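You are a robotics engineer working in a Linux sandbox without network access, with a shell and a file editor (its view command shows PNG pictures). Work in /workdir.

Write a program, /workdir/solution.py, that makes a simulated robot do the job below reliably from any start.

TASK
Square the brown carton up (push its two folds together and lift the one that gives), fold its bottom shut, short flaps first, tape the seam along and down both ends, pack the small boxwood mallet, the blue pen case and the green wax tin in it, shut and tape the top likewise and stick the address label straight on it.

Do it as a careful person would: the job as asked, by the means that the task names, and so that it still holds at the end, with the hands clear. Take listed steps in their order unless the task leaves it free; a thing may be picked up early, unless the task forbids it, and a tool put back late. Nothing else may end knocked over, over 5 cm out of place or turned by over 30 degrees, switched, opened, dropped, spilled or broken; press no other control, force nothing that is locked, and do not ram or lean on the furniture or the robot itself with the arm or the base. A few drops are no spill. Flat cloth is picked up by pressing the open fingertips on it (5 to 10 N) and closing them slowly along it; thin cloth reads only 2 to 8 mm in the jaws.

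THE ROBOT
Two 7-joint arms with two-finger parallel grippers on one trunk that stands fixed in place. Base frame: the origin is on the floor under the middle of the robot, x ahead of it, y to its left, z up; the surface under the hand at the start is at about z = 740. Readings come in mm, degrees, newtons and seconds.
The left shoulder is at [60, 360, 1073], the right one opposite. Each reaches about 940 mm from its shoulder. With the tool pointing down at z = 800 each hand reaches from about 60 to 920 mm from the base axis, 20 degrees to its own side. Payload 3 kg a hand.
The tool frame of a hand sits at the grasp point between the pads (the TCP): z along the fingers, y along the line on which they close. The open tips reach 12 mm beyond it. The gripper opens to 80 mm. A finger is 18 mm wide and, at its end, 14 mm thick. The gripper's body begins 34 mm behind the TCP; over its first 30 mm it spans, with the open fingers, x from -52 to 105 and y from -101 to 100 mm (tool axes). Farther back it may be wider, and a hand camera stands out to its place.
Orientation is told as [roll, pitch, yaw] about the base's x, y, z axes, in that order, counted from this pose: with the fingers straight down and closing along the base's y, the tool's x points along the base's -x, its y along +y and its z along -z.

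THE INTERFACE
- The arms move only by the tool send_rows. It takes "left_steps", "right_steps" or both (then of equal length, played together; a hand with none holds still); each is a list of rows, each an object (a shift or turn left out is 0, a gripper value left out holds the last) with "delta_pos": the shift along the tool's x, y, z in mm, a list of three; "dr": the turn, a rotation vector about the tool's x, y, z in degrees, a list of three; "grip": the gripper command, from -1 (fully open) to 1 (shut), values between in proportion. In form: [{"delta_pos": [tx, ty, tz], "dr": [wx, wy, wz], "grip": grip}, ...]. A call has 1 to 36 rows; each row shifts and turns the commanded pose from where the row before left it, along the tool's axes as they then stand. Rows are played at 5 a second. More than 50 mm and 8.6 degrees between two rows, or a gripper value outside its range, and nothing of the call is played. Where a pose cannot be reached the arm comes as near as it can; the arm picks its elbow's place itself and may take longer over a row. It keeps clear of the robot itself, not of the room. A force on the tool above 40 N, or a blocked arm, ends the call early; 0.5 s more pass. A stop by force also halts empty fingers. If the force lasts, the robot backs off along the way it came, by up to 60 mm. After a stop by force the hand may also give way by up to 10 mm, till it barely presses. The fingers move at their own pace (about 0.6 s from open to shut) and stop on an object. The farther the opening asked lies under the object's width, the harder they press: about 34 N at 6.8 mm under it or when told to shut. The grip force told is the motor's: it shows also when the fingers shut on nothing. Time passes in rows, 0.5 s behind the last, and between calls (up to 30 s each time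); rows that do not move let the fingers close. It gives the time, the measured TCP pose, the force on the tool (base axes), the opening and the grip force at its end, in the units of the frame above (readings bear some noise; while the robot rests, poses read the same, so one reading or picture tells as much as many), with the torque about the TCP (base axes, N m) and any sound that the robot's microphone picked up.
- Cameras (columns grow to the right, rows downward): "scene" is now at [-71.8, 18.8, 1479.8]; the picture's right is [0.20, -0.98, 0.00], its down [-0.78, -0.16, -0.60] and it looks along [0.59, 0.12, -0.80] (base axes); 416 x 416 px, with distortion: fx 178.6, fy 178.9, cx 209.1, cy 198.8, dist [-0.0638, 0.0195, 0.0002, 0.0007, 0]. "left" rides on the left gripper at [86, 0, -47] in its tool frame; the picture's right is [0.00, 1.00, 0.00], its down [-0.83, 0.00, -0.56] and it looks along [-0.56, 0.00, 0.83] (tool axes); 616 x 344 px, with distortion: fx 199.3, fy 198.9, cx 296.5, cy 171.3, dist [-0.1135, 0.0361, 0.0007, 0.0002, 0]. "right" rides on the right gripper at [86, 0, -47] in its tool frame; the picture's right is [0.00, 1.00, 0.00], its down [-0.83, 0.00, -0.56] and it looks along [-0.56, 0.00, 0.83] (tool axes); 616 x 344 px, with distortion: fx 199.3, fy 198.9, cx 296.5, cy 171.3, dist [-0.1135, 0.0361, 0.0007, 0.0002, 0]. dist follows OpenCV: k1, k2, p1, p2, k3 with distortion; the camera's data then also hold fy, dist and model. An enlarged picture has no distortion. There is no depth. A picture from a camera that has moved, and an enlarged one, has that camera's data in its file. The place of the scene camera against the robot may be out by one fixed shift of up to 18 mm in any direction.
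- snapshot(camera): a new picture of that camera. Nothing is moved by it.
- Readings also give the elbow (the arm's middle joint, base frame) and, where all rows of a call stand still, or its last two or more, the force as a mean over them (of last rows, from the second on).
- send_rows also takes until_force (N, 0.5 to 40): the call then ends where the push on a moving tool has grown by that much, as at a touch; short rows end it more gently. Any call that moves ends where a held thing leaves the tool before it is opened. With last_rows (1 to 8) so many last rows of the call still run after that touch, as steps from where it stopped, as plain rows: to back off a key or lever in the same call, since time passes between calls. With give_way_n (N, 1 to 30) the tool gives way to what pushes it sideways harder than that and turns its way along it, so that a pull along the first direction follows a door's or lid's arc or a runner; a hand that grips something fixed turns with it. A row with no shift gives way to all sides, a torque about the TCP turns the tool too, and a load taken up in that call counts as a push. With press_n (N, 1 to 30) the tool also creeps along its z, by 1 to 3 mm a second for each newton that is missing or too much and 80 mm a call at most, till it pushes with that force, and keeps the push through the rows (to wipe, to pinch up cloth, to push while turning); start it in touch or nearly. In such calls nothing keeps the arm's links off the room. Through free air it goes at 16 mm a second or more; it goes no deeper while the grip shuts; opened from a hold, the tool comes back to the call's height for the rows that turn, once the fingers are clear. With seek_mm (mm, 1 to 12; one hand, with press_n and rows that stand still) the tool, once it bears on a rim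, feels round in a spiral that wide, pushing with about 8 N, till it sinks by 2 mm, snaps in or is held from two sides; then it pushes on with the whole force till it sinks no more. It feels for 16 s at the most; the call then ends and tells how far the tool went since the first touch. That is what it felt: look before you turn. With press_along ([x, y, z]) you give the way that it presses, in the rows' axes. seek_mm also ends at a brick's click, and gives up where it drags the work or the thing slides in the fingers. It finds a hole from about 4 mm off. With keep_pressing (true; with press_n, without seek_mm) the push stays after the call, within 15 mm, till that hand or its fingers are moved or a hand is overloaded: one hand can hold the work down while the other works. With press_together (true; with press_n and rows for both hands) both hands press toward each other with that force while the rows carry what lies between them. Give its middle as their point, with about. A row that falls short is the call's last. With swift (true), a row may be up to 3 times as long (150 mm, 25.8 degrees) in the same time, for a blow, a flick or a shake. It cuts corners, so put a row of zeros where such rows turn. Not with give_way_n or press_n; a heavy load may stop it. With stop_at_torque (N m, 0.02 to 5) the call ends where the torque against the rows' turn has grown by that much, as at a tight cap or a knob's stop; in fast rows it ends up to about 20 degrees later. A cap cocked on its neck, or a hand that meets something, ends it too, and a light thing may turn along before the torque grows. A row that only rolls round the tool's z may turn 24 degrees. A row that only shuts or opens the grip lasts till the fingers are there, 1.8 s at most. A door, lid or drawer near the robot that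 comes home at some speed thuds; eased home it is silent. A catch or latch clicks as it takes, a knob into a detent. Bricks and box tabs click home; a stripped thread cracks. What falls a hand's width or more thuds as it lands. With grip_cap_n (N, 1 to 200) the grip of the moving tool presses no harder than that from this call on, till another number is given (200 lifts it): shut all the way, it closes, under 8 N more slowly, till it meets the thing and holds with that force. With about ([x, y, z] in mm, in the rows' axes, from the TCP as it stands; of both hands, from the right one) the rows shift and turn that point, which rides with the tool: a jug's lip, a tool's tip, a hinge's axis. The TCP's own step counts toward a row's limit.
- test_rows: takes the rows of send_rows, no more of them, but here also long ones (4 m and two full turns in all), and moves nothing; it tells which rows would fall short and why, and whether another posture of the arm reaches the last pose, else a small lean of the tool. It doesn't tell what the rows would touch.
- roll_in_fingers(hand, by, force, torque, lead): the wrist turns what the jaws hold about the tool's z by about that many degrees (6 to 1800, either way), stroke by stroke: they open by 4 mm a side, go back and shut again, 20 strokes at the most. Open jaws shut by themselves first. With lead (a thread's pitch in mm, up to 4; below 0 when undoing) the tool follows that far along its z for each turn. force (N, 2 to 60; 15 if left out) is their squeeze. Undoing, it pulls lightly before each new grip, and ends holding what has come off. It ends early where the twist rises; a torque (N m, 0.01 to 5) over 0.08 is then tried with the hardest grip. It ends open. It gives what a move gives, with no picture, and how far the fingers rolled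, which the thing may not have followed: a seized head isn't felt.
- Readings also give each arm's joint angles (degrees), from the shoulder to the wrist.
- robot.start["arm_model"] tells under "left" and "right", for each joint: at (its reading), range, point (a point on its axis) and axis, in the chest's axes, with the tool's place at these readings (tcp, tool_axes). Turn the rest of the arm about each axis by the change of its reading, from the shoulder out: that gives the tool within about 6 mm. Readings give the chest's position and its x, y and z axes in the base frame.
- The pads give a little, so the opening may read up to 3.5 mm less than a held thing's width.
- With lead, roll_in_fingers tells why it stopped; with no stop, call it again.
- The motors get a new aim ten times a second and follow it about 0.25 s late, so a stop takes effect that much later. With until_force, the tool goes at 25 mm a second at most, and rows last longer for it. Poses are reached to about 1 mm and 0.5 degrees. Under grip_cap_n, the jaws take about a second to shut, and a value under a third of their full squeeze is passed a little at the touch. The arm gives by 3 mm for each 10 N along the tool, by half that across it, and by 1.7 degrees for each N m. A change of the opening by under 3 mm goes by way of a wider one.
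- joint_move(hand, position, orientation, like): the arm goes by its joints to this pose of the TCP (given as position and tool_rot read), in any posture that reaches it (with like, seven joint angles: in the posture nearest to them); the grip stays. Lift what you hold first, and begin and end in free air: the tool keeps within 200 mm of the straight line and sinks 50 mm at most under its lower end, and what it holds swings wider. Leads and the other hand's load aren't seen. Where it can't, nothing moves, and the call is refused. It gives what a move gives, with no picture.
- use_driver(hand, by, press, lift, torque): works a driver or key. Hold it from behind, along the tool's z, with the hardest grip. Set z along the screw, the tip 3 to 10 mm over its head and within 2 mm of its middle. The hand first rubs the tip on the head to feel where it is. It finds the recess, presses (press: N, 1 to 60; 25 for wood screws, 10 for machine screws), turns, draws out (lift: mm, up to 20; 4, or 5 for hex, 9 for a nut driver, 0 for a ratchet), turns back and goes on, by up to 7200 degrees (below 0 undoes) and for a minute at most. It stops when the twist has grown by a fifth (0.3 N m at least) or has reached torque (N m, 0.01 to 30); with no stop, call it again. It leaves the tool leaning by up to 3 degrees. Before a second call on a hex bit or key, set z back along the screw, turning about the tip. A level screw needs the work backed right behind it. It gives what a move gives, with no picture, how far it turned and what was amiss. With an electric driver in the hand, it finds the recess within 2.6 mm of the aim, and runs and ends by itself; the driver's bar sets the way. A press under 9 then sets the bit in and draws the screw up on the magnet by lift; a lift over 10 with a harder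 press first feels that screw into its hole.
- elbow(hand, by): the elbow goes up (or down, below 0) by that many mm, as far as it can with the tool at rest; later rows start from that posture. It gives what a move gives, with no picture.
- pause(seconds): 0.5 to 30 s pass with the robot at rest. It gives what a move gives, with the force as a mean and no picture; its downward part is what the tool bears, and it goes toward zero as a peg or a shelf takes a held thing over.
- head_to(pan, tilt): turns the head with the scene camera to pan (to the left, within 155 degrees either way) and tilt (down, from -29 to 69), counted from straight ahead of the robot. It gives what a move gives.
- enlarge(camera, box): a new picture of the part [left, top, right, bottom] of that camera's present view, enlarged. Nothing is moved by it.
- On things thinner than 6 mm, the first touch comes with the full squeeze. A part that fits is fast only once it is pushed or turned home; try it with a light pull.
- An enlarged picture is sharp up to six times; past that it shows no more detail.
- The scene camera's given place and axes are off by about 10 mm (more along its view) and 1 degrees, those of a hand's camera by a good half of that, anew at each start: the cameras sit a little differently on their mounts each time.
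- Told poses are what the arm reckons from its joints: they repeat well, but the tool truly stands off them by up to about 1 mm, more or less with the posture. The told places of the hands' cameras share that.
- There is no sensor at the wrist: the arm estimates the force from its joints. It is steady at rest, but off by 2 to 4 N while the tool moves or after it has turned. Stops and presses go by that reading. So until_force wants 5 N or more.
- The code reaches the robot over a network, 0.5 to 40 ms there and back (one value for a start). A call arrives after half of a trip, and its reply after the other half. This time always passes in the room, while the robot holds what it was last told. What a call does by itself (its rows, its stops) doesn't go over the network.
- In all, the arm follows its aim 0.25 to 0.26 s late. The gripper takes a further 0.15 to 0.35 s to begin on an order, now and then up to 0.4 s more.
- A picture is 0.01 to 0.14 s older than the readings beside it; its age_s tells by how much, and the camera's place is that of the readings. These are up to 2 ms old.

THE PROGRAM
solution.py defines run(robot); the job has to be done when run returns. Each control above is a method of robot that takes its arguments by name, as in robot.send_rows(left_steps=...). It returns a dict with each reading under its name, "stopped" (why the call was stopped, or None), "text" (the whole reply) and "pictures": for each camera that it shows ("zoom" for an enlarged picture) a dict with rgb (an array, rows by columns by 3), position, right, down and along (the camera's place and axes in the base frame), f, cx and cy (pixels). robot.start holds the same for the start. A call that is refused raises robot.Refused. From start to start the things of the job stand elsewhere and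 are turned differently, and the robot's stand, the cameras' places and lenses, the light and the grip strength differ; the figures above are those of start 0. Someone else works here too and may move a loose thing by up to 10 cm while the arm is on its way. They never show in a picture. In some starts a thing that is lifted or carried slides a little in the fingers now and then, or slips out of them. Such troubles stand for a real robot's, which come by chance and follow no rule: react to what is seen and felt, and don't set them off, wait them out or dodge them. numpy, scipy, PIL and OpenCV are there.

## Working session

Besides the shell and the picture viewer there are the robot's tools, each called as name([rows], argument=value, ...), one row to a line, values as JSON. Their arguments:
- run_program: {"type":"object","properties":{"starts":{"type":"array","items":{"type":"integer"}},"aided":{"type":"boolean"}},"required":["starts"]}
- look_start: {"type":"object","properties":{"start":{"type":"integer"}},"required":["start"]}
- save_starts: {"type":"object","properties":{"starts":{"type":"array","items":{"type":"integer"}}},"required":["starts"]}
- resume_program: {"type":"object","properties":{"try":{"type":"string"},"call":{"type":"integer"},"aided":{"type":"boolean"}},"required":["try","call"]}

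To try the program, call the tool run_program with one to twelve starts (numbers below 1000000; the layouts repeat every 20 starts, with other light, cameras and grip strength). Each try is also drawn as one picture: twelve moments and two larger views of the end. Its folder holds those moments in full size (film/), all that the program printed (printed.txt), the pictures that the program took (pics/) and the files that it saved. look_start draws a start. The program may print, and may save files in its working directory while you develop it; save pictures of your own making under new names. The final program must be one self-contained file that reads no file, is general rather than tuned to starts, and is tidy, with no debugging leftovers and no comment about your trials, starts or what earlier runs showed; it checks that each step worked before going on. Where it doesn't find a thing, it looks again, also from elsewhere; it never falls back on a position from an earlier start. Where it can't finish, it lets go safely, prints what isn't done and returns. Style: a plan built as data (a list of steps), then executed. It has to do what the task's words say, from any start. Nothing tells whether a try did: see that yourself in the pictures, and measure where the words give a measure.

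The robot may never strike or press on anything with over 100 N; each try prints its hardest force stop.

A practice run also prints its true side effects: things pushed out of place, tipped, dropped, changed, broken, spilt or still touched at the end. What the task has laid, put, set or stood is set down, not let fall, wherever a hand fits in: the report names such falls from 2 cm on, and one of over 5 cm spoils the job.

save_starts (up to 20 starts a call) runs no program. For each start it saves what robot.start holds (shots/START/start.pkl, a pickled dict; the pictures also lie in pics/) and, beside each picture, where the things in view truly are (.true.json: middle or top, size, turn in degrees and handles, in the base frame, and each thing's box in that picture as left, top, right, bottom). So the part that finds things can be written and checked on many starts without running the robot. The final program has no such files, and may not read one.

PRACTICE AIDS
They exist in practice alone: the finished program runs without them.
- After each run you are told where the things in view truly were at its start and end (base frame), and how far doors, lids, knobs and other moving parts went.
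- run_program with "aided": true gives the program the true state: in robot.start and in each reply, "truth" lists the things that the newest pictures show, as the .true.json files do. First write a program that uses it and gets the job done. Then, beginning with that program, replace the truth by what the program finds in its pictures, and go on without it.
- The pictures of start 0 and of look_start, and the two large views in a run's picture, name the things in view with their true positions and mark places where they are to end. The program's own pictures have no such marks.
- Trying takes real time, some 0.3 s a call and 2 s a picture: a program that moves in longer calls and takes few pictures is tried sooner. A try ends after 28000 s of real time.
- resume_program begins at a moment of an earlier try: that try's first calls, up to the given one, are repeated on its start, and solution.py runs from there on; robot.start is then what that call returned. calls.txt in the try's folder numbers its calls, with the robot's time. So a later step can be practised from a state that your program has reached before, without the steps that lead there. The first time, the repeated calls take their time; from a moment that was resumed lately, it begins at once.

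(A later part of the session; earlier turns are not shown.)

```bash
cd /workdir && cat src/b2_see.py src/d_pack.py
```

```text
# ---------------------------------------------------------------- seeing

def cuboid(xs, ys, zs):
    return np.array([(x, y, z) for x in xs for y in ys for z in zs], float)


def rings(axis, centre, *sections):
    """Circles round an axis; a section is (way along the axis, radius)."""
    spokes = np.array([rot(axis, angle) @ Y for angle in range(0, 360, 12)])
    return np.vstack([vec(*centre) + way * axis + radius * spokes for way, radius in sections])


def on_leaflet(*points):
    return np.array([(up * sin(LEAFLET_LEAN), y, up * cos(LEAFLET_LEAN)) for y, up in points])


# Hues are log(red / green) and log(blue / green), less those of the table.
HUES = {"card": (0.18, -0.24), "tape": (0.35, -0.62), "yellow": (0.17, -0.82), "green": (-0.39, -0.29),
        "navy": (-0.29, 0.49), "blue": (-0.40, 0.43)}

# How a thing looks: its colour, the turn after which it looks alike, the point that shows
# in the middle of its patch of colour, and its convex parts.
Look = namedtuple("Look", "colour period middle parts")
LOOKS = {
    "gun": Look("blue", 360, (36, 11, 55), [rings(Z, (36, 10.5, 0), (55, 38)), cuboid((-151.5, -23), (-26, -8), (14, 44))]),
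    "feeder": Look("label", 180, (5, 0, 75), [cuboid((-57.5, 57.5), (-38, 38), (75.3,))]),
    "leaflet": Look("taped card", 360, on_leaflet((102, 53))[0],
                    [on_leaflet((117, 91), (55, 67), (55, 40), (86, 16), (149, 40), (149, 67)),
                     on_leaflet((-52, 15), (-52, 83), (-147, 83), (-147, 15)),
                     on_leaflet((178, 249), (126, 230), (126, 193), (178, 213))]),
    "pen case": Look("navy", 180, (0, 0, 12), [cuboid((-74.5, 74.5), (-19.5, 19.5), (0, 24))]),
    "tin": Look("green", 1, (0, 0, 12), [rings(Z, (0, 0, 0), (0, 26.5), (24, 27.5))]),
    "mallet": Look("yellow", 360, (-20, 0, 25),
                   [rings(X, (0, 0, 26.5), (-97, 22), (-90, 26.8), (-19, 24.8), (-8.5, 20)),
                    rings(X, (0, 0, 23.5), (-10, 11), (80, 13)), rings(X, (0, 0, 22), (78, 13), (89, 14.7), (95.5, 11))]),
    "flat carton": Look("card", 180, (0, 0, 7),
                        [np.vstack([cuboid((-137, 141), (-203.5,), (8,)), cuboid((-137, 133), (203,), (0, 7))])]),
}

# With its side plate up, the gun shows little more of its blue than the handle.
OVERTURNED_GUN = Look("blue", 360, (-87, 17, 34), [np.minimum(rings(Z, (36, -10.5, 0), (54, 38)), (100, -23, 54)),
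                                                   cuboid((-151.5, -28), (8, 26), (14, 44))])

# The dark parts of an open hand, in its tool frame: both pads and the camera.
HAND_MARKS = [cuboid((-9.5, 9.5), (40, 49), (-4.6, 9.9)), cuboid((-9.5, 9.5), (-49, -40), (-4.6, 9.9)),
              vec(92.3, 0, -65.5) + cuboid(*[(-12, 12)] * 3) @ rot(Y, 34)]


def drawn(parts, shape):
    """The pixels that convex parts cover."""
    canvas = np.zeros(shape, np.uint8)
    for part in parts:
        cv2.fillConvexPoly(canvas, cv2.convexHull(np.round(16 * part).astype(np.int32)), 1, shift=4)
    return canvas


def sample(image, pixels):
    return ndimage.map_coordinates(image, np.moveaxis(pixels, -1, 0)[::-1], order=1, mode="nearest", output=float)


def outline_of(parts, shape):
    """Points along the outline of convex parts, as weights of the parts' corners, and the normals there."""
    corners, weights, normals, first = np.vstack(parts), [], [], 0
    for part in parts:
        hull = first + cv2.convexHull(part.astype(np.float32), returnPoints=False).ravel()
        first += len(part)
        for a, b in zip(hull, np.roll(hull, -1)):
            side = corners[b] - corners[a]
            count = 1 + int(np.linalg.norm(side) / 4)
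            weights.append(np.zeros((count, len(corners))))
            weights[-1][:, b] = (np.arange(count) + 0.5) / count
            weights[-1][:, a] = 1 - weights[-1][:, b]
            normals += [unit((side[1], -side[0]))] * count
    weights, normals = np.vstack(weights), np.array(normals)
    outer = sample(drawn(parts, shape), weights @ corners + 2.5 * normals) < 0.5
    return weights[outer], normals[outer]


class View:
    """A picture with its camera's data; error is the camera's turn and shift against what is told."""

    def __init__(self, picture, error, table_colour=(1, 1, 1), ignored=()):
        self.picture, self.shape = picture, picture["rgb"].shape[:2]
        self.with_error(error)
        self.f, self.centre = vec(picture["f"], picture.get("fy", picture["f"])), vec(picture["cx"], picture["cy"]) - 0.5
        self.rgb = cv2.GaussianBlur(picture["rgb"].astype(np.float32), (0, 0), 0.7) + 4
        logs = np.log(self.rgb / table_colour)
        self.light, self.hue = logs[..., 1], logs[..., ::2] - logs[..., 1:2]
        self.ignored = drawn([self.pixels(part) for part in ignored], self.shape)

    def with_error(self, error):
        self.position = vec(*self.picture["position"]) + error[3:]
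        self.axes = Rotation.from_rotvec(error[:3], degrees=True).apply([self.picture[k] for k in ("right", "down", "along")])
        return self

    def stretch(self, flat):
        (k1, k2), r2 = self.picture.get("dist", (0, 0))[:2], np.minimum(np.sum(flat ** 2, axis=-1, keepdims=True), 3.5)
        return 1 + k1 * r2 + k2 * r2 ** 2

    def pixels(self, points):
        local = (points - self.position) @ self.axes.T
        flat = local[..., :2] / np.maximum(local[..., 2:], 10)
        return self.centre + self.f * flat * self.stretch(flat)

    def point(self, pixel, height):
        flat = seen = (pixel - self.centre) / self.f
        for _ in range(4):
            flat = seen / self.stretch(flat)
        ray = np.r_[flat, 1] @ self.axes
        return self.position + ray * (TABLE + height - self.position[2]) / ray[2]

    def mask(self, colour):
        """How much each pixel has that colour, from 0 to 1."""
        if colour in HUES:
            off = np.linalg.norm(self.hue - HUES[colour], axis=-1) / np.linalg.norm(HUES[colour])
            return np.clip(1.5 - (4 if colour in ("tape", "yellow") else 2) * off, 0, 1)
        if colour == "taped card":
            along, across = np.moveaxis(self.hue @ rot(Z, heading(HUES["card"]) - 3)[:2, :2], -1, 0)
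            return np.clip((along - 1.5 * np.abs(across)) / 0.14 - 0.5, 0, 1)
        grey = np.clip(3 - 8 * np.linalg.norm(self.hue, axis=-1), 0, 1)
        dark = np.clip(0.5 - (self.light + 0.6) / 0.4, 0, 1)
        if colour == "label":
            solid = np.uint8(ndimage.grey_opening(grey * dark, 2) > 0.5)
            hulls = map(cv2.convexHull, cv2.findContours(solid, cv2.RETR_EXTERNAL, cv2.CHAIN_APPROX_SIMPLE)[0])
            return (1 - dark) * drawn([hull for hull in hulls if np.ptp(hull, axis=0).max() < 0.25 * self.f[0]], self.shape)
        return grey * (dark if colour == "dark" else 1 - dark)

    def edges(self, mask, points, normals, reach):
        """How far along its normal from each point the mask ends in a sharp edge; nan where it does not."""
        steps = np.arange(-reach, reach + 0.1, 0.25)

        def fall(image, way):
            inner, outer = (sample(image, points[:, None] + (steps[:, None] + w) * normals[:, None]) for w in (-way, way))
            return inner - outer

        ends = (fall(mask, 3) + fall(mask, 4.5)) / 2
        sharp = np.linalg.norm([fall(self.rgb[..., k], 0.8) for k in range(3)], axis=0)
        rating = sharp * np.clip(4 * ends - 1.2, 0, 1) * (1 - 0.3 * np.abs(steps) / max(reach, 8))
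        return np.where(rating.max(axis=1) > 6, steps[rating.argmax(axis=1)], np.nan)

    def fit_outline(self, colour, model, values, reaches=(16, 10, 6, 4, 4)):
        """Changes values till the outline of the parts model(values) lies on the edges of that colour.

        Returns them and the share of the outline that does.
        """
        values, mask = vec(*values), self.mask(colour)
        for reach in reaches:
            weights, normals = outline_of([self.pixels(part) for part in model(values)], self.shape)
            points, *moved = (weights @ self.pixels(np.vstack(model(values + change))) for change in (0, *np.eye(len(values))))
            ways = self.edges(mask, points, normals, reach)
            counted = sample(self.ignored, points + np.nan_to_num(ways)[:, None] * normals) < 0.5
            seen = np.isfinite(ways) & counted
            if seen.sum() < 10:
                return values, 0.0
            slopes = np.sum((moved - points) * normals, axis=-1).T
            fit = optimize.least_squares(lambda change: np.r_[slopes[seen] @ change - ways[seen], 0.2 * change],
                                         np.zeros(len(values)), loss="cauchy", f_scale=reach / 3)
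            values = values + fit.x
        return values, np.sum(np.abs(fit.fun[:seen.sum()]) < 3) / np.mean([len(counted), counted.sum()])

    def fit(self, look, guess):
        """The Place near guess where a thing of that look stands, and the share of its outline that is seen."""
        (x, y, yaw), share = self.fit_outline(look.colour, lambda v: [Place(*v).at(part) for part in look.parts],
                                              (guess.x, guess.y, guess.yaw))
        return Place(x, y, wrap(yaw, look.period)), share

    def best_shift(self, colour, parts):
        """The shift in pixels that lays the parts best on a patch of that colour."""
        inside = drawn([self.pixels(part) for part in parts], self.shape)
        match = signal.correlate(self.mask(colour), 2.0 * inside - cv2.dilate(inside, np.ones((11, 11))), "same")
        return np.unravel_index(match.argmax(), match.shape)[::-1] - vec(*self.shape[::-1]) // 2

    def find(self, look, place):
        """As fit, for a thing that may have been shifted from place."""
        middle = place.at(look.middle)
        pixel = self.pixels(middle) + self.best_shift(look.colour, [place.at(part) for part in look.parts])
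        shifted = Place(*(place.p + self.point(pixel, look.middle[2]) - middle)[:2], place.yaw)
        return max((self.fit(look, guess) for guess in (place, shifted)), key=lambda fit: fit[1])

    def candidates(self, look):
        """Places where a thing of that look may stand, the likeliest first."""
        mask = cv2.morphologyEx(np.uint8(self.mask(look.colour) > 0.5), cv2.MORPH_OPEN, np.ones((3, 3)))
        _, patches, sizes, middles = cv2.connectedComponentsWithStats(cv2.morphologyEx(mask, cv2.MORPH_CLOSE, np.ones((5, 5))))

        def match(place):
            inside = drawn([self.pixels(place.at(part)) for part in look.parts], self.shape)
            around = cv2.dilate(inside, np.ones((7, 7)))
            return np.sum(mask & inside) / (1 + np.sum(mask & around | inside))

        places = []
        for patch in 1 + np.argsort(-sizes[1:, cv2.CC_STAT_AREA])[:12]:
            x, y, _ = self.point(middles[patch], look.middle[2])
            if 150 < x < 1100 and abs(y) < 700:
                places.append(max((Place(x, y, yaw).moved(-look.middle[0], -look.middle[1]) for yaw in range(-180, 180, 10)), key=match))
        return sorted((place for place in places if match(place) > 0.35), key=match, reverse=True)


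def colour_of_table(picture, xs, ys):
    view = View(picture, np.zeros(6))
    pixels = view.pixels(lattice(xs, ys, (TABLE, TABLE)))
    colours = np.array([sample(view.rgb[..., k], pixels) for k in range(3)]).T
    return np.median(colours[colours[:, 2] > np.percentile(colours[:, 2], 35)], axis=0)


class HandEye:
    """A hand's camera. Made with the open hand high over the table: the pads show how it sits on its mount."""

    def __init__(self, arms, hand):
        self.arms, self.hand = arms, hand
        picture, pose = arms.picture(hand), arms.pose(hand)
        self.table_colour = colour_of_table(picture, (420, 650), (SIDE[hand] * 250, SIDE[hand] * 500))
        shift, share = View(picture, np.zeros(6), self.table_colour).fit_outline(
            "dark", lambda shift: [pose.p + (pad - shift) @ pose.R.T for pad in HAND_MARKS[:2]], np.zeros(3), (20, 16, 10, 6, 4))
        self.shift = shift * (share > 0.4)

    def look(self, points=None):
        return View(self.arms.picture(self.hand), np.r_[0, 0, 0, self.arms.pose(self.hand).R @ self.shift], self.table_colour)


class Eye:
    """Takes enlarged views with the scene camera and finds things in them."""

    def __init__(self, arms):
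        self.arms, self.error, self.wide = arms, np.zeros(6), arms.picture("scene")
        self.table_colour = colour_of_table(self.wide, (420, 820), (-480, 480))
        self.ignored = []

    def look(self, points, margin=40):
        """A view of the points with about margin round them."""
        view = View(self.wide, self.error)
        pixels, size = view.pixels(np.vstack([points + margin * way for way in (X, -X, Y, -Y)])), vec(*view.shape[::-1])
        sides = np.round(size * np.clip(np.max(np.ptp(pixels, axis=0) / size), 1 / 7, 1))
        corner = np.round(np.clip((pixels.min(axis=0) + pixels.max(axis=0) - sides) / 2, 0, size - sides))
        reply = self.arms.call("enlarge", camera="scene", box=np.r_[corner, corner + sides].astype(int).tolist())
        return View(reply["pictures"]["zoom"], self.error, self.table_colour, self.ignored)

    def overview(self):
        return self.look(cuboid((200, 950), (-520, 570), (TABLE,)), 0)

    def follow(self, look, place):
        """Looks closely where a thing is thought to be; returns its Place and the share of its outline seen."""
        for _ in range(3):
            last, (place, share) = place, self.look(place.at(np.vstack(look.parts))).find(look, place)
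            if np.linalg.norm(place.p - last.p) < 25:
                break
        return place, share

    def spot_hand(self, hand):
        """A view of the open hand, its TCP and the pixel where that shows; None if the hand is not made out."""
        pose = self.arms.pose(hand)
        view = self.look(pose.p, 100)

        def marks(shift):
            return [pose.p + part @ pose.R.T + shift @ view.axes[:2] for part in HAND_MARKS]

        found = view.best_shift("dark", marks(np.zeros(2)))
        shift, share = view.fit_outline("dark", marks, found * (view.axes[2] @ (pose.p - view.position)) / view.f)
        return (view, pose.p, view.pixels(pose.p + shift @ view.axes[:2])) if share > 0.5 else None

    def adjust(self, spots):
        """Finds the camera's error from spots of the hands. Returns how many of them agree with it."""
        def misses(error):
            return np.array([(view.with_error(error).pixels(point) - pixel) * 800 / view.f for view, point, pixel in spots])

        self.error = optimize.least_squares(lambda error: np.r_[misses(error).ravel(), error / (3, 3, 3, 40, 40, 40)],
                                            self.error, loss="soft_l1", f_scale=0.7).x
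        return np.sum(np.linalg.norm(misses(self.error), axis=1) < 1.5)


class Sighting(Place):
    """Where a thing was seen. Just before it is touched, confirm looks whether it is still there."""

    def __init__(self, place, look, eye):
        super().__init__(place.x, place.y, place.yaw)
        self.look, self.eye = look, eye

    def confirm(self):
        if self.eye:
            place, share = self.eye.look(self.at(np.vstack(self.look.parts))).find(self.look, self)
            log('  confirm', self.look.colour, diff(place, self), '%.2f' % share)  # DEV
            if share > 0.3 and np.linalg.norm(place.p - self.p) > 14:
                raise Failed("it is no longer where it was seen")


def table_corner(view):
    """The table's near left corner, from the steepest rises of light across its two edges."""
    def edge(ways, across, spread):
        light = np.exp(2 * sample(view.light, view.pixels(ways[:, None, None] * across + spread + TABLE * Z)))
        return ways[np.argmax(ndimage.gaussian_filter1d(np.percentile(light, 75, axis=1), 2, order=1))]

    front = edge(np.arange(150, 520, 3), X, np.outer(np.arange(-450, 450, 10), Y))
    return Place(front, edge(np.arange(720, 440, -3), Y, np.outer(front + np.arange(250, 550, 10), X)))


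def survey(view, names, known):
    """The Places of those of the named things that the view shows apart from the known things."""
    found = {}
    for name in names:
        look = LOOKS[name]
        fits = [(place, share) for place, share in (view.fit(look, guess) for guess in view.candidates(look)[:4])
                if share > 0.6 and clearance(place.at([look.middle]), {**known, **found}) > 10]
        if fits:
            found[name] = max(fits, key=lambda fit: fit[1])[0]
    return found


def park(arms, hands=HANDS):
    """Takes the open hands out of the scene camera's way, with their last joints as they are."""
    def parked(hand):
        model, home = arms.model[hand], Pose(vec(420, SIDE[hand] * 350, TABLE + 380), tool_axes(-X), 80)
        return home._replace(R=model.forward(model.with_wrist(model.posture(home), arms.joints(hand)[6]))[0].R)

    hover(arms, 295, **{hand: parked(hand) for hand in hands})


def calibrate(arms, eye):
    """Shows the scene camera both hands at several places and takes its error from that."""
    spots = []
    for places in (((450, 230, 280), (400, -150, 280)), ((420, 330, 130), (360, -330, 130)),
                   ((420, 130, 130), (400, -150, 130)), ((640, 200, 130), (520, -420, 130))):
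        arms.move(*(Pose(vec(x, y, TABLE + z), tool_axes(unit((-x, -y, 0)), -15), 80) for x, y, z in places), dwell=2)
        spots += filter(None, map(eye.spot_hand, HANDS))
        agreeing = eye.adjust(spots) if spots else 0
    if agreeing < 4:
        raise Failed("the scene camera does not make out the hands")


# ---------------------------------------------------------------- packing

def on_lid(gap):
    return Pose(vec(0, 7.5, 37), tool_axes(Y, -7), gap)


def on_mallet(x, axis_height, roll, lean, gap):
    R = rot(X, roll) @ tool_axes(X, lean)
    return Pose(vec(x, 0, axis_height) - 3.5 * R[:, 2], R, gap)


# holds: poses of the hand in the item's Place to pack it with; more_holds: others that will do to shift it;
# touches: poses to drag it with; turns: turns of that Place that leave the item alike; laid: the hand in the
# carton's Place as it lets go. The hand fits in only along the carton, so the pen case goes in crosswise with the tin
# on it, and the mallet beside them.
Item = namedtuple("Item", "widths holds more_holds touches turns laid")
ITEMS = {
    "pen case": Item((40, 24), [Pose(vec(0, 0, 20), tool_axes(X, -23), 66)],
                     [Pose(vec(x, 0, 20), tool_axes(X, lean), 66) for x in (0, -25, 25) for lean in (-12, 0)],
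                     [on_lid(70)], (0, 180), Pose(vec(14, 8, 38), tool_axes(Y, -23))),
    "tin": Item((55,), [Pose(vec(0, 0, 20), tool_axes(X, -5), 80)], [Pose(vec(0, 0, 20), tool_axes(X, -20), 80)],
                [on_lid(4)], range(0, 360, 20), Pose(vec(14, -14, 53), tool_axes(Y, -9))),
    "mallet": Item((51, 23), [on_mallet(-34, 26.5, roll, 0, 70) for roll in (0, 16, -16)],
                   [on_mallet(20, 25, roll, 6, 44) for roll in (0, 22)] + [on_mallet(-34, 27, 12, -12, 70)],
                   [], (0,), Pose(vec(-42, 44, 53), rot(X, 24) @ tool_axes(X, -3))),
}


def feel(arms, hand, pose, push, above=4.0, below=10.0):
    """Lowers the hand toward pose step by step till it pushes; returns how far over pose that was."""
    arms.go(hand, pose.plus(above * Z), step=10, dwell=3)
    free = arms.force(hand)[2]
    for height in np.arange(above - 1.5, -below, -1.5):
        arms.go(hand, pose.plus(height * Z), dwell=2)
        if arms.force(hand)[2] - free > push:
            return height
    raise Failed("the fingers meet nothing")


@cache
def margin_on_way_in(arms, point, axes):
    pose = Pose(vec(*point), np.reshape(axes, (3, 3)))
    return arms.model["left"].best_posture(way_in(arms, pose) + [pose])[0]


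def good_poses(arms, poses, things, room):
    """Those of the left hand's poses that are within reach and have that room on the way in, the best first."""
    rated = [(min(clearance(hands_at(*way_in(arms, pose)[1:], pose), things), 30), pose)
             for pose in poses if 280 < np.linalg.norm(arms.model["left"].wrist(pose)) < REACH[1] + 10]
    rated = [(free, margin_on_way_in(arms, tuple(pose.p), tuple(pose.R.flat)), pose) for free, pose in rated if free >= room]
    rated = [(free + 3 * min(margin, 10) + min(margin, 40) / 4, pose) for free, margin, pose in rated if margin > 3]
    return [pose for _, pose in sorted(rated, key=lambda entry: -entry[0])]


def best_hold(arms, name, things, room):
    item = ITEMS[name]
    holds = [things[name].moved(yaw=turn)(hold) for hold in item.holds for turn in item.turns]
    return next(iter(good_poses(arms, holds, without(things, name), room)), None)


def way_in(arms, hold):
    """Poses along the fingers' line toward hold. The first is far enough from the wall for the hand to turn."""
    top, *rest = (hold.plus(-back * hold.R[:, 2]) for back in (230, 130, 90, 55))
    return list(map(arms.model["left"].within_reach, (top.plus(min(0, 375 - top.p[1]) * Y), *rest), (340, 315, 295, 280)))


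def whole_way(arms, place, pose, goal):
    """In to pose, along with the item from place to goal, and out again."""
    over = [place.toward(goal, share)(place.inside(pose)) for share in (0, 0.5, 1)]
    return way_in(arms, pose) + over + way_in(arms, over[-1])[:0:-1]


def come_to(arms, place, pose, goal):
    hover(arms, 260, left=way_in(arms, pose)[0])
    arms.set_elbow("left", whole_way(arms, place, pose, goal))
    arms.go("left", way_in(arms, pose))
    place.confirm()


def take(arms, name, place, hold, goal):
    come_to(arms, place, hold, goal)
    arms.go("left", hold, step=10)
    arms.grasp("left", *ITEMS[name].widths)
    arms.go("left", way_in(arms, hold.with_gap(0))[-1], step=8)


def set_down(arms, hold):
    held = hold.with_gap(0)
    arms.go("left", [way_in(arms, held)[-1], held.plus(10 * Z)], step=15)
    arms.try_move(held, step=4, until_force=10)
    arms.grip("left", hold.gap)
    arms.go("left", way_in(arms, hold)[::-1])


def carry(arms, name, place, hold, goal):
    take(arms, name, place, hold, goal)
    set_down(arms, goal(place.inside(hold)))


def carry_high(arms, name, place, hold, goal):
    take(arms, name, place, hold, goal)
    arms.go("left", [way_in(arms, pose.with_gap(0))[1] for pose in (hold, goal(place.inside(hold)))], step=20)
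    set_down(arms, goal(place.inside(hold)))


def drag(arms, name, place, touch, goal):
    """Presses the fingertips on an item at touch and slides it to goal."""
    come_to(arms, place, touch, goal)
    feel(arms, "left", touch, 9)
    pressed = place.inside(arms.aim["left"])
    arms.go("left", [place.toward(goal, share)(pressed) for share in sweep(0, 1, 0.1)], step=8, turn=3)
    arms.go("left", way_in(arms, arms.aim["left"])[::-1])


def lay_in(arms, name, box):
    item = ITEMS[name]
    laid = box(item.laid)
    hover(arms, 240, left=laid)
    arms.set_elbow("left", [laid.plus(100 * Z), laid], (45, 35, 55))
    box.confirm()
    arms.go("left", laid.plus(90 * Z), step=20)
    arms.go("left", laid.plus(40 * Z), step=10)
    arms.go("left", laid.plus(20 * Z), step=5)
    arms.try_move(laid, step=3, until_force=7)
    arms.check_hold("left", *item.widths)
    arms.grip("left", arms.gap("left") + 13)
    arms.shift("left", 30 * Z, step=10)
    arms.shift("left", 200 * Z)
    peek(arms, "left", "laid " + name)  # DEV


def put_back(arms, hold):
    way = way_in(arms, hold.with_gap(0))
    hover(arms, 240, left=way[0])
    arms.go("left", way)
    set_down(arms, hold)
```

```bash
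cd /workdir && cat src/c1_skills.py; cat dev/t_label.py; cat dev/gunlog.py; cat dev/resume
```

```text
# ---------------------------------------------------------------- the carton

HALF_LENGTH, HALF_WIDTH = 122.0, 87.0   # from the middle to the walls' middle planes
CARD, FLAP = 3.5, 85.0
RIM_UPSIDE_DOWN, RIM_UPRIGHT = 187.0, 103.0   # height of the upper long flaps' creases
SHORT_DROP = 4.0                              # the short flaps' creases lie this much lower


def on_flap(out, crease, angle, lean, reach, off=0.0, inside=False):
    """Both fingertips on a flap that is folded inward by angle, reach from its crease."""
    side = -1 if inside else 1
    along, normal = Z * cos(angle) - out * sin(angle), side * (Z * sin(angle) + out * cos(angle))
    R = tool_axes(out, lean)
    contacts = [(reach, R @ vec(-9 * side, 0, 12)), (reach - 18, R @ vec(9 * side, 0, 12)),
                (FLAP, R @ vec(-9 * side, 0, 12 - FLAP + reach))]
    distance, corner = min(contacts, key=lambda contact: normal @ contact[1])
    return Pose(crease + distance * along - corner + (CARD / 2 + off) * normal, R, 60)


def on_long_flap(hand, rim, angle, off=0.0, inside=False):
    out = SIDE[hand] * Y
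    lean, reach = (20, 65) if inside else (35, np.interp(angle, [-53, -15, 40], [68, 72, 60]))
    return on_flap(out, HALF_WIDTH * out + rim * Z, angle, lean, reach, off, inside)


def on_short_flap(end, rim, angle, off=0.0):
    """At the far end (1) the hand begins upright, as the arm is nearly stretched there."""
    lean = np.interp(angle, [0, 40], [0, 15]) if end > 0 else 22
    return on_flap(end * X, HALF_LENGTH * end * X + (rim - SHORT_DROP) * Z, angle, lean, 62, off)


def sweep(first, last, step=5.0):
    return np.linspace(first, last, int(np.ceil(abs(last - first) / step)) + 1)


def both(arms, place, way, **options):
    """Moves both hands; way(hand) gives a hand's poses in place."""
    arms.move(*([place(pose) for pose in way(hand)] for hand in HANDS), **options)


def hover(arms, height, **goals):
    """Takes hands over their goals without going below height, and sets their wrists and elbows right."""
    def raised(hand, pose):
        return arms.model[hand].within_reach(pose.plus(Z * max(0, TABLE + height - pose.p[2])))

    low = {hand: raised(hand, arms.aim[hand]) for hand in goals if arms.aim[hand].p[2] < TABLE + height - 5}
    if low:
        arms.move(**low)
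    goals = {hand: raised(hand, goal) for hand, goal in goals.items()}
    for hand, goal in goals.items():
        arms.turn_wrist(hand, goal)
    arms.move(**goals, step=48, turn=8.5)
    for hand in goals:
        arms.set_elbow(hand)


def spread_long_flaps(arms, box, rim):
    def way(hand):
        def at(angle, off=0.0):
            return on_long_flap(hand, rim, angle, off, inside=True)
        return ([at(0, 14)] + [at(a) for a in sweep(0, -98)] + [at(-98)] * 6
                + [at(a, 4) for a in sweep(-95, -45, 10)] + [at(-45, 4).plus(70 * Z)])

    hover(arms, rim + 125, **{hand: box(way(hand)[0]) for hand in HANDS})
    box.confirm()
    both(arms, box, way)


def fold_short_flaps(arms, box, rim):
    far = "left" if box.at(HALF_LENGTH * X)[1] > 0 else "right"

    def at(hand, angle, off=0.0):
        return on_short_flap(1 if hand == far else -1, rim, angle, off)

    hover(arms, rim + 115, **{hand: box(at(hand, 0, 18)) for hand in HANDS})
    box.confirm()
    both(arms, box, lambda hand: [at(hand, 0, 18)] + [at(hand, a) for a in sweep(0, 110)])
    arms.wait(15)
    both(arms, box, lambda hand: [at(hand, a, 4) for a in sweep(105, 55, 10)] + [at(hand, 20, 4).plus(45 * Z)])


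def fold_long_flaps(arms, box, rim):
    def halfway(hand):
        beside = on_long_flap(hand, rim, -53, 15)
        return [box(pose) for pose in [beside.plus(33 * SIDE[hand] * Y), beside]
                + [on_long_flap(hand, rim, a) for a in sweep(-53, 45)]]

    on_shorts = box(Pose(vec(0, 30, rim - 6), tool_axes(Y), 80))
    hover(arms, rim + 110, left=on_shorts, right=halfway("right")[0])
    box.confirm()
    arms.move(on_shorts.plus(50 * Z), halfway("right")[0])
    arms.move(on_shorts, halfway("right")[1], step=8)
    arms.go("right", halfway("right")[2:])
    arms.go("left", box(Pose(vec(0, 45, rim + 90), tool_axes(Y), 60)), step=15)
    hover(arms, rim + 110, left=halfway("left")[0])
    arms.go("left", halfway("left"))
    both(arms, box, lambda hand: [on_long_flap(hand, rim, a) for a in sweep(50, 92)])
    arms.wait(10)
    both(arms, box, lambda hand: [on_long_flap(hand, rim, a, 4) for a in sweep(85, 40)]
         + [on_long_flap(hand, rim, 40, 4).plus(60 * Z)])


# ---------------------------------------------------------------- the tape gun

# The gun's frame as it lies: x toward its head, y toward the side of its roll.
# A push on the roller may turn the handle in the jaws, which it pries open by 1 mm for each 5 degrees, till the
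# gun bears on a finger: with the jaws right at the roll, that is at once one way and after 30 degrees the other.
GUN_GRIP = Pose(vec(-27, -17, 34), tool_axes(-X))
TAIL_GRIP = Pose(vec(-133, 17, 24), tool_axes(X))   # of the overturned gun
ROLLER, ROLLER_RADIUS, GUN_HANDLE = vec(141.5, -50.5, 29), 12.0, 22.0
TAPE_LEG = 47.0   # how far the tape runs down each end


def holding_gun(x, z, pitch):
    """The hand that has the roller at (x, z) over the seam, the gun's head pitched down by pitch."""
    head = rot(Y, pitch) @ X
    axes = np.column_stack([head, np.cross(-Y, head), -Y])
    return Pose(vec(x, 0, z) + axes @ (GUN_GRIP.p - ROLLER), axes @ GUN_GRIP.R)


def take_gun(arms, gun, grip=GUN_GRIP):
    behind = gun(grip.plus(-15 * X))
    hover(arms, 300, right=behind.with_gap(52))
    arms.go("right", behind.plus(55 * Z))
    gun.confirm()
    arms.go("right", [behind, behind.with_gap(26)], step=15, dwell=4)
    arms.go("right", gun(grip.plus(X)), step=4)
    arms.go("right", gun(grip.plus(6 * X)).with_gap(0), step=0.7)
    arms.grasp("right", GUN_HANDLE)


def handle_in_view(eye):
    """Two widths of the held gun's handle and the row where it ends, in pixels; they change if it slides."""
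    if not eye:
        return np.zeros(3)
    hue = eye.look().hue
    patches, _ = ndimage.label(hue[..., 1] - hue[..., 0] > 0.34)
    widths = (patches == np.bincount(patches[patches > 0], minlength=2)[1:].argmax() + 1).sum(axis=1)
    return vec(np.median(widths[10:50]), np.median(widths[160:200]), np.sum(np.clip(widths[200:] / 30, 0, 1)))


def set_gun_down(arms, place, grip=GUN_GRIP):
    arms.go("right", place(grip).plus(25 * Z), step=25)
    arms.try_move(right=place(grip), step=4, until_force=12)
    arms.grip("right", arms.gap("right") + 8)
    behind = place(grip.plus(-12 * X))
    arms.go("right", [behind, behind.plus(30 * Z), behind.plus(200 * Z)])


def drag_gun(arms, roll, goal):
    """Presses the right fingertips on the gun's roll and slides that to goal."""
    touch = roll(Pose(vec(0, -5, 70), tool_axes(-Y, 22), 40))
    hover(arms, 300, right=touch)
    arms.go("right", touch.plus(60 * Z), step=25)
    feel(arms, "right", touch, 12, above=15, below=25)
    arms.try_move(right=arms.aim["right"].plus(goal.p - roll.p), step=8)
    arms.shift("right", 200 * Z)


def carry_gun(arms, gun, grip, goal, laying):
    take_gun(arms, gun, grip)
    arms.shift("right", 60 * Z, step=12)
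    hover(arms, 300, right=goal(laying))
    set_gun_down(arms, goal, laying)


def turn_gun_over(arms, gun, grip, goal, laying):
    """Raises the gun by its tail, in a light grip that lets it swing to plumb, and lays it down on its other side."""
    def way(place, pose):
        arc = [Pose((150 - 0.4 * angle) * X + rot(Y, angle) @ (pose.p - 150 * X), rot(Y, -0.25 * angle) @ pose.R)
               for angle in sweep(0, 75, 3)]
        return [place(pose) for pose in (*arc, arc[-1].plus(45 * Z), Pose(arc[-1].p + 90 * Z, pose.R))]

    hover(arms, 300, right=gun(grip).with_gap(52))
    arms.go("right", [arms.model["right"].within_reach(gun(grip).plus(150 * Z)), gun(grip).plus(45 * Z)])
    gun.confirm()
    try:
        arms.go("right", gun(grip), step=12, grip_cap_n=21)
        arms.grasp("right", GUN_HANDLE)
        arms.go("right", way(gun, grip), step=20)
        hover(arms, 360, right=way(goal, laying)[-1])
        arms.go("right", way(goal, laying)[::-1], step=15)
        arms.grip("right", 40)
    finally:
        arms.try_move(right=arms.aim["right"].plus(40 * Z), grip_cap_n=200)


def press_flaps(arms, box, rim):
    """The left hand holds both long flaps shut, one fingertip on each."""
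    R = tool_axes(-X, 25)

    def at(angle):
        tip = vec(-75, 0, rim + 57 * cos(angle) + CARD / 2 * sin(angle))
        return box(Pose(tip - R @ vec(9, 0, 12), R, min(80, 2 * (HALF_WIDTH - 57 * sin(angle)))))

    hover(arms, rim + 110, left=at(55))
    box.confirm()
    arms.go("left", [at(55).plus(25 * Z)] + [at(a) for a in sweep(55, 96, 4)], dwell=3)


def feel_for_top(arms, at, z):
    """Lowers the roller, at(z), step by step till the wrist gives; returns the z at which it first touches."""
    arms.go("right", at(z), step=5, dwell=3)
    free, axes = arms.force("right")[2], arms.pose("right").R
    while z > -9:
        z -= 1.2
        arms.go("right", at(z), dwell=2)
        push = max(arms.force("right")[2] - free, abs(turn_between(axes, arms.pose("right").R)[2]) / 0.075)
        log('  top %.1f' % z, '%.1f' % (arms.force("right")[2] - free), '%.2f' % turn_between(axes, arms.pose("right").R)[2])  # DEV
        if push > 4.5:
            return z + 0.25 * push
    raise Failed("the roller does not meet the carton")


def push_roller(arms, at, depths, twists, enough):
    """Pushes and then twists the roller, at(depth, twist), into a wall till enough() holds; returns depth and twist."""
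    arms.heard.clear()
    for push in (*product(depths, [0]), *product(depths[-1:], twists)):
        arms.go("right", at(*push), step=3, turn=1.5, dwell=2)
        if enough():
            break
    return push


def near_wall_pitch(arms, box):
    """The flattest pitch of the gun that leaves the arm room at the near wall, or None. A flat gun pries the jaws less."""
    return next((pitch for pitch in range(26, 42, 3)
                 if arms.model["right"].span(box(holding_gun(-HALF_LENGTH - 7, 0, pitch))) > 264 + 1.3 * box.yaw), None)


def run_tape(arms, box, rim):
    """Rolls the tape up the far wall, along the seam and down the near wall, and tips the blade in to cut it."""
    wall, top, leg = HALF_LENGTH + CARD / 2 + ROLLER_RADIUS, rim + CARD / 2 + ROLLER_RADIUS, rim - TAPE_LEG
    longer = 0.0

    def gun(x, z, pitch, twist=0.0):
        pose = holding_gun(x - longer * cos(pitch), z + longer * sin(pitch), pitch)
        return box(pose._replace(R=rot(Y, twist) @ pose.R))

    depth, twist = push_roller(arms, lambda depth, twist: gun(wall - depth, leg, 80, twist), (3, 6, 9), range(2, 21, 3),
                               lambda: "rip" in arms.heard)
    if "rip" not in arms.heard:
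        arms.go("right", gun(wall + 14, leg, 80), step=5, turn=3)
        raise Failed("the tape does not catch on the carton")
    arms.go("right", [gun(wall - depth - 2, z, 80, twist) for z in (leg, rim - 5)], step=5, dwell=1)
    arms.go("right", [gun(wall - 9, rim + 4, 78), gun(wall - 13, rim + 12, 75), gun(120, top + 4 + 0.4 * twist, 70)], step=4, turn=1.5)
    longer = feel_for_top(arms, lambda z: gun(118, top + z, 70), 5 + 0.4 * twist) / sin(70)
    arms.go("right", [gun(x, top - 1.6, 70) for x in (118, 66)], step=6, dwell=1)

    R = tool_axes(Y, 35)
    hold = box(Pose(vec(20, 62, rim + CARD / 2) - R @ vec(9, 0, 12), R, 80))
    arms.shift("left", vec(-10, 0, 30), step=10)
    arms.shift("left", vec(-20, 20, 50))
    arms.swing("left", hold.plus(vec(-70, 60, 70)))
    arms.go("left", [hold.plus(vec(-70, 60, 60)), hold.plus(vec(0, 15, 15))])
    arms.go("left", [hold.plus(5 * Z), hold.plus(-7 * Z)], step=5, dwell=1)

    arms.go("right", [gun(x, top - np.interp(x, [-60, 66], [2.6, 1.6]), np.interp(x, [-100, 66], [52, 70]))
                      for x in sweep(60, -120, 9)], dwell=1)
    flat = near_wall_pitch(arms, box) or 41
    arms.go("right", [gun(-wall + 3, top - 3, 52), gun(-wall - 10, top - 5, 51), gun(-wall - 10, rim - 3, 48),
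                      gun(-wall - 3, rim - 3, flat)], step=4, turn=2, dwell=3)
    firm = arms.torque("right")[1] + sin(flat) + 0.2 * cos(flat)   # 6 N on the roller
    depth, twist = push_roller(arms, lambda depth, twist: gun(depth - wall, rim - 3, flat, -twist), (3, 5, 7, 9), sweep(1.5, 45, 1.5),
                               lambda: arms.torque("right")[1] > firm)
    log('  near', flat, depth, twist, arms.heard)  # DEV
    arms.go("right", [gun(depth + more - wall, z, flat, -twist) for z, more in ((rim - 3, 1), (leg, 2.5))], step=5, dwell=2)
    arms.heard.clear()
    for more, pitch in product((2, 6), range(46, 70, 5)):
        blade = max(0, 27 * sin(pitch) - 11 * cos(pitch) - ROLLER_RADIUS)
        arms.go("right", gun(depth + more - wall - blade, leg, pitch, -twist), turn=1.5, dwell=2)
        if "snap" in arms.heard:
            break
    arms.go("right", gun(-wall - 18 - blade, leg, max(pitch, 56), -twist), step=4)


def tape_seam(arms, box, rim, gun, home):
    """Takes the gun, tapes the seam and lays the gun down at home."""
    press_flaps(arms, box, rim)
    take_gun(arms, gun)
    handle, ready = handle_in_view(gun.eye), HALF_LENGTH + ROLLER_RADIUS + 16
    try:
        arms.shift("right", 20 * Z, step=5)
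        arms.go("right", [arms.aim["right"].plus(150 * Z), box(holding_gun(ready + 5, 160, 80).plus(-150 * Y)),
                          *(box(holding_gun(ready, z, 80)) for z in (150, rim - TAPE_LEG))], step=20, turn=5)
        log('  handle', I(handle_in_view(gun.eye) - handle))  # DEV
        if np.any(np.abs(handle_in_view(gun.eye) - handle) > (13, 13, 12)):
            raise Failed("the gun has slid in the fingers")
        run_tape(arms, box, rim)
    finally:
        if "right" in arms.holding:
            aside = holding_gun(max(-40, box.inside(arms.aim["right"]).p[0]), rim + 85, 80).plus(-170 * Y)
            arms.move(arms.aim["left"].plus(60 * Z), arms.aim["right"].plus(125 * Z), step=25)
            grip = Pose(GUN_GRIP.p, rot(Z, 5 * max(0, arms.gap("right") - GUN_HANDLE)) @ GUN_GRIP.R)
            arms.go("right", [box(aside), home(grip).plus(190 * Z)], step=25, turn=6)
            set_gun_down(arms, home, grip)


def squeezing(hand, height, lean, camera_up, off=-5.0):
    """The edges of both fingertips on a long wall."""
    out = SIDE[hand] * Y
    R = tool_axes(-out, -lean) if camera_up else tool_axes(out, lean)
    edge = R @ vec(9 if camera_up else -9, 0, 12)
    return Pose((HALF_WIDTH + CARD / 2 + off) * out + height * Z - edge, R, 80)


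def move_box(arms, box, rim, spread, way):
    """Carries the carton through the Places of way: by its long flaps if they are spread, else by its walls."""
    def taking(hand):
        if not spread:
            return [squeezing(hand, rim - 15, 25, False, off) for off in (25, 4, -5)]
        R = rot(X, -50 * SIDE[hand]) @ tool_axes(-X)
        return [Pose(vec(0, SIDE[hand] * HALF_WIDTH, rim) - reach * R[:, 2], R, gap) for reach, gap in ((125, 50), (72, 50), (72, 0))]

    hover(arms, rim + 110, **{hand: box(taking(hand)[0]) for hand in HANDS})
    box.confirm()
    both(arms, box, lambda hand: taking(hand)[:1])
    both(arms, box, taking, step=6, dwell=4)
    arms.move(*([place(taking(hand)[-1].plus(7 * Z)) for place in way] for hand in HANDS), step=8, turn=2)
    both(arms, way[-1], lambda hand: taking(hand)[-1:], step=3, dwell=2)
    both(arms, way[-1], lambda hand: taking(hand)[1:2], step=6, dwell=3)
    both(arms, way[-1], lambda hand: taking(hand)[:1], step=12)


def turn_over(arms, box, goal):
    """Squeezes the long walls between the fingertips of both hands and rolls the carton over."""
    def rolled(hand, angle):
        level = squeezing(hand, 230, 90, True)
        return level._replace(R=rot(Y, -angle) @ level.R)

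    hover(arms, 260, **{hand: box(squeezing(hand, 110, 50, True, 40)) for hand in HANDS})
    box.confirm()
    both(arms, box, lambda hand: [squeezing(hand, 110, 50, True, 15)])
    both(arms, box, lambda hand: [squeezing(hand, 110, 50, True)], step=3, dwell=2)
    try:
        both(arms, box, lambda hand: [squeezing(hand, 130, 50, True)], step=6)
        both(arms, box, lambda hand: [squeezing(hand, 130 + 2.5 * (a - 50), a, True) for a in sweep(50, 90, 4)])
        both(arms, goal, lambda hand: [rolled(hand, 0)], step=10, turn=2)
        both(arms, goal, lambda hand: [rolled(hand, a) for a in sweep(0, 180, 6)])
        both(arms, goal, lambda hand: [squeezing(hand, np.interp(a, [30, 90], [128, 230]), a, False) for a in sweep(90, 30, 4)])
        both(arms, goal, lambda hand: [squeezing(hand, 106, 30, False)], step=3, dwell=2)
    except Failed:
        down = max(0, arms.aim["left"].p[2] - TABLE - 115)
        arms.try_move(*(arms.aim[hand].plus(-down * Z) for hand in HANDS), step=5, until_force=8)
        raise
    both(arms, goal, lambda hand: [squeezing(hand, 107, 30, False, 25)], step=8)
    both(arms, goal, lambda hand: [squeezing(hand, 230, 30, False, 30)])
TOP=11.0
def _run(robot):
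    arms=Arms(robot); park(arms); P=places(truth(arms)); feeder=P['feeder']; box=Place(P['flat carton'].x,P['flat carton'].y+60)
    arms.go('left',arms.aim['left'].with_gap(0),dwell=4); F=arms.now['left_finger_force']; arms.grip('left',80)
    off={775:-3,771:-6,751:4,831:0}[min((775,771,751,831),key=lambda x:abs(x-feeder.x)+(100 if (x==771)!=(abs(feeder.y-237)<10) else 0))]
    log('off',off,F)
    grasp=take_label(arms,Sighting(feeder.moved(off),None,None),box)
    cam=cam_pose(box.at((10,43,45)),(0,1,-0.45),230,(0,0,-1)).with_gap(80); cam=box(Pose(vec(10,-130,70),tool_axes(-Y,40),80))
    hover(arms,260,right=cam); arms.go('right',cam)
    ims=[]; go=Arms.go
    def shot():
        c=arms.picture('right'); x,y=_proj(c,box.at((10,43,55)))[0]; x=np.clip(x,104,512); y=np.clip(y,58,286)
        ims.append(cv2.resize(hzoom(arms,'right',3,(x,y))['pictures']['zoom']['rgb'][...,::-1],(400,224)))
        L=T(arms).get('address label'); log('   L',I((L['centre']-box.p)@box.R),round(L['tilt']),I(box.inside(arms.pose('left')).p)) if L else 0
    def g(self,hand,way,**o):
        if hand=='left' and len(ims)<4:
            for p in ([way] if isinstance(way,Pose) else way):
                go(self,hand,p,**o)
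                if p.p[2]<TABLE+TOP+110: shot()
        else: go(self,hand,way,**o)
    Arms.go=g
    lay_label(arms,Sighting(box,None,None),grasp); Arms.go=go
    arms.shift('left',100*Z); hover(arms,200,right=cam); arms.go('right',cam); shot()
    cv2.imwrite('label.png',np.hstack(ims))
def gunstate(arms,box,rim):
    now=arms.pose('right'); axes=now.R@GUN_GRIP.R.T
    q=(now.p+axes@(ROLLER-GUN_GRIP.p)-box.p)@box.R
    g=T(arms).get('blue tape gun')
    loc=lambda p:((vec(*p)-now.p)@axes+GUN_GRIP.p)
    c,h=loc(g['centre']),loc(g['handles'][0])
    return f"G x{q[0]+135.75:.1f} z{q[2]-rim:.1f} p{np.degrees(np.arcsin(-axes[2,0])):.0f} T{arms.now['right_wrist_torque'][1]:.2f} F{arms.force('right')[::2]} gap{arms.gap('right')} c{I(c)} h{I(h)} J{I(arms.joints('right')[3:])} {arms.now['text'].split('heard:')[1].splitlines()[0] if 'heard:' in arms.now['text'] else ''}"
_rt=run_tape
def run_tape(arms,box,rim):
    send=Arms._send
    def s(self,rows,o):
        r=send(self,rows,o)
        if 'right' in rows[0]:
            try: log(gunstate(self,box,rim))
            except Exception as e: log('G',repr(e))
        return r
    Arms._send=s
    try: _rt(arms,box,rim)
    finally: Arms._send=send
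MAX_FAILS=1
#!/usr/bin/env python3
"""dev/resume TRY 'part of step title' ['part of last title'] [extra file]: builds solution.py that goes on from that step; prints the call number"""
import sys,pickle,subprocess,numpy as np
np.set_printoptions(threshold=10**9,legacy='1.25')
d='/workdir/runs/'+sys.argv[1]; S=[]
with open(d+'/state.pkl','rb') as f:
    while True:
        try: S.append(pickle.load(f))
        except EOFError: break
s=[x for x in S if sys.argv[2] in x['title']][0]
import base64,zlib
code=f'''
import base64,zlib
_S=pickle.loads(zlib.decompress(base64.b64decode({base64.b64encode(zlib.compress(pickle.dumps(s)))!r})))
_ji=Job.__init__
def _live(v):
    if isinstance(v,tuple) and v and v[0]=='P': return Place(*v[1:])
    if isinstance(v,tuple) and v and v[0]=='S': return Spots(*map(_live,v[1:]))
    if isinstance(v,dict): return {{k:_live(x) for k,x in v.items()}}
    return v
def ji(self,robot):
    _ji(self,robot); self.arms.n=_S['n']; vars(self).update(_live(_S['state']))
    arms=self.arms; self.table=Table.__new__(Table); self=self.table; self.arms=arms; vars(self).update(_live(_S['table']))
    self.eye=Eye(self.arms); self.eye.error,self.eye.table_colour=_S['error'],_S['colour']; self.eyes={{'scene':self.eye}}; self.eye.ignored=[self.things['table'].at(cuboid((0,),(0,-1200),(-12,-50)))]
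    for h in HANDS:
        e=self.eyes[h]=HandEye.__new__(HandEye); e.arms,e.hand=self.arms,h; e.shift,e.table_colour=EYES[h]=_S['eyes'][h]
Job.__init__=lambda s,r:(ji(s,r),_S['title'][:4]=='FAIL' and s.let_go())[0]
_t=[p[0] for p in PLAN]
PLAN[:]=PLAN[_t.index(_S['title'].replace('FAIL ','')):[i for i,t in enumerate(_t) if {(sys.argv[3] if len(sys.argv)>3 else '')!r} in t][-1]+1]
'''
open('/tmp/resume.py','w').write(code)
subprocess.run(['/workdir/dev/mk','/tmp/resume.py',*sys.argv[4:]])
print('call',s['n'])
```

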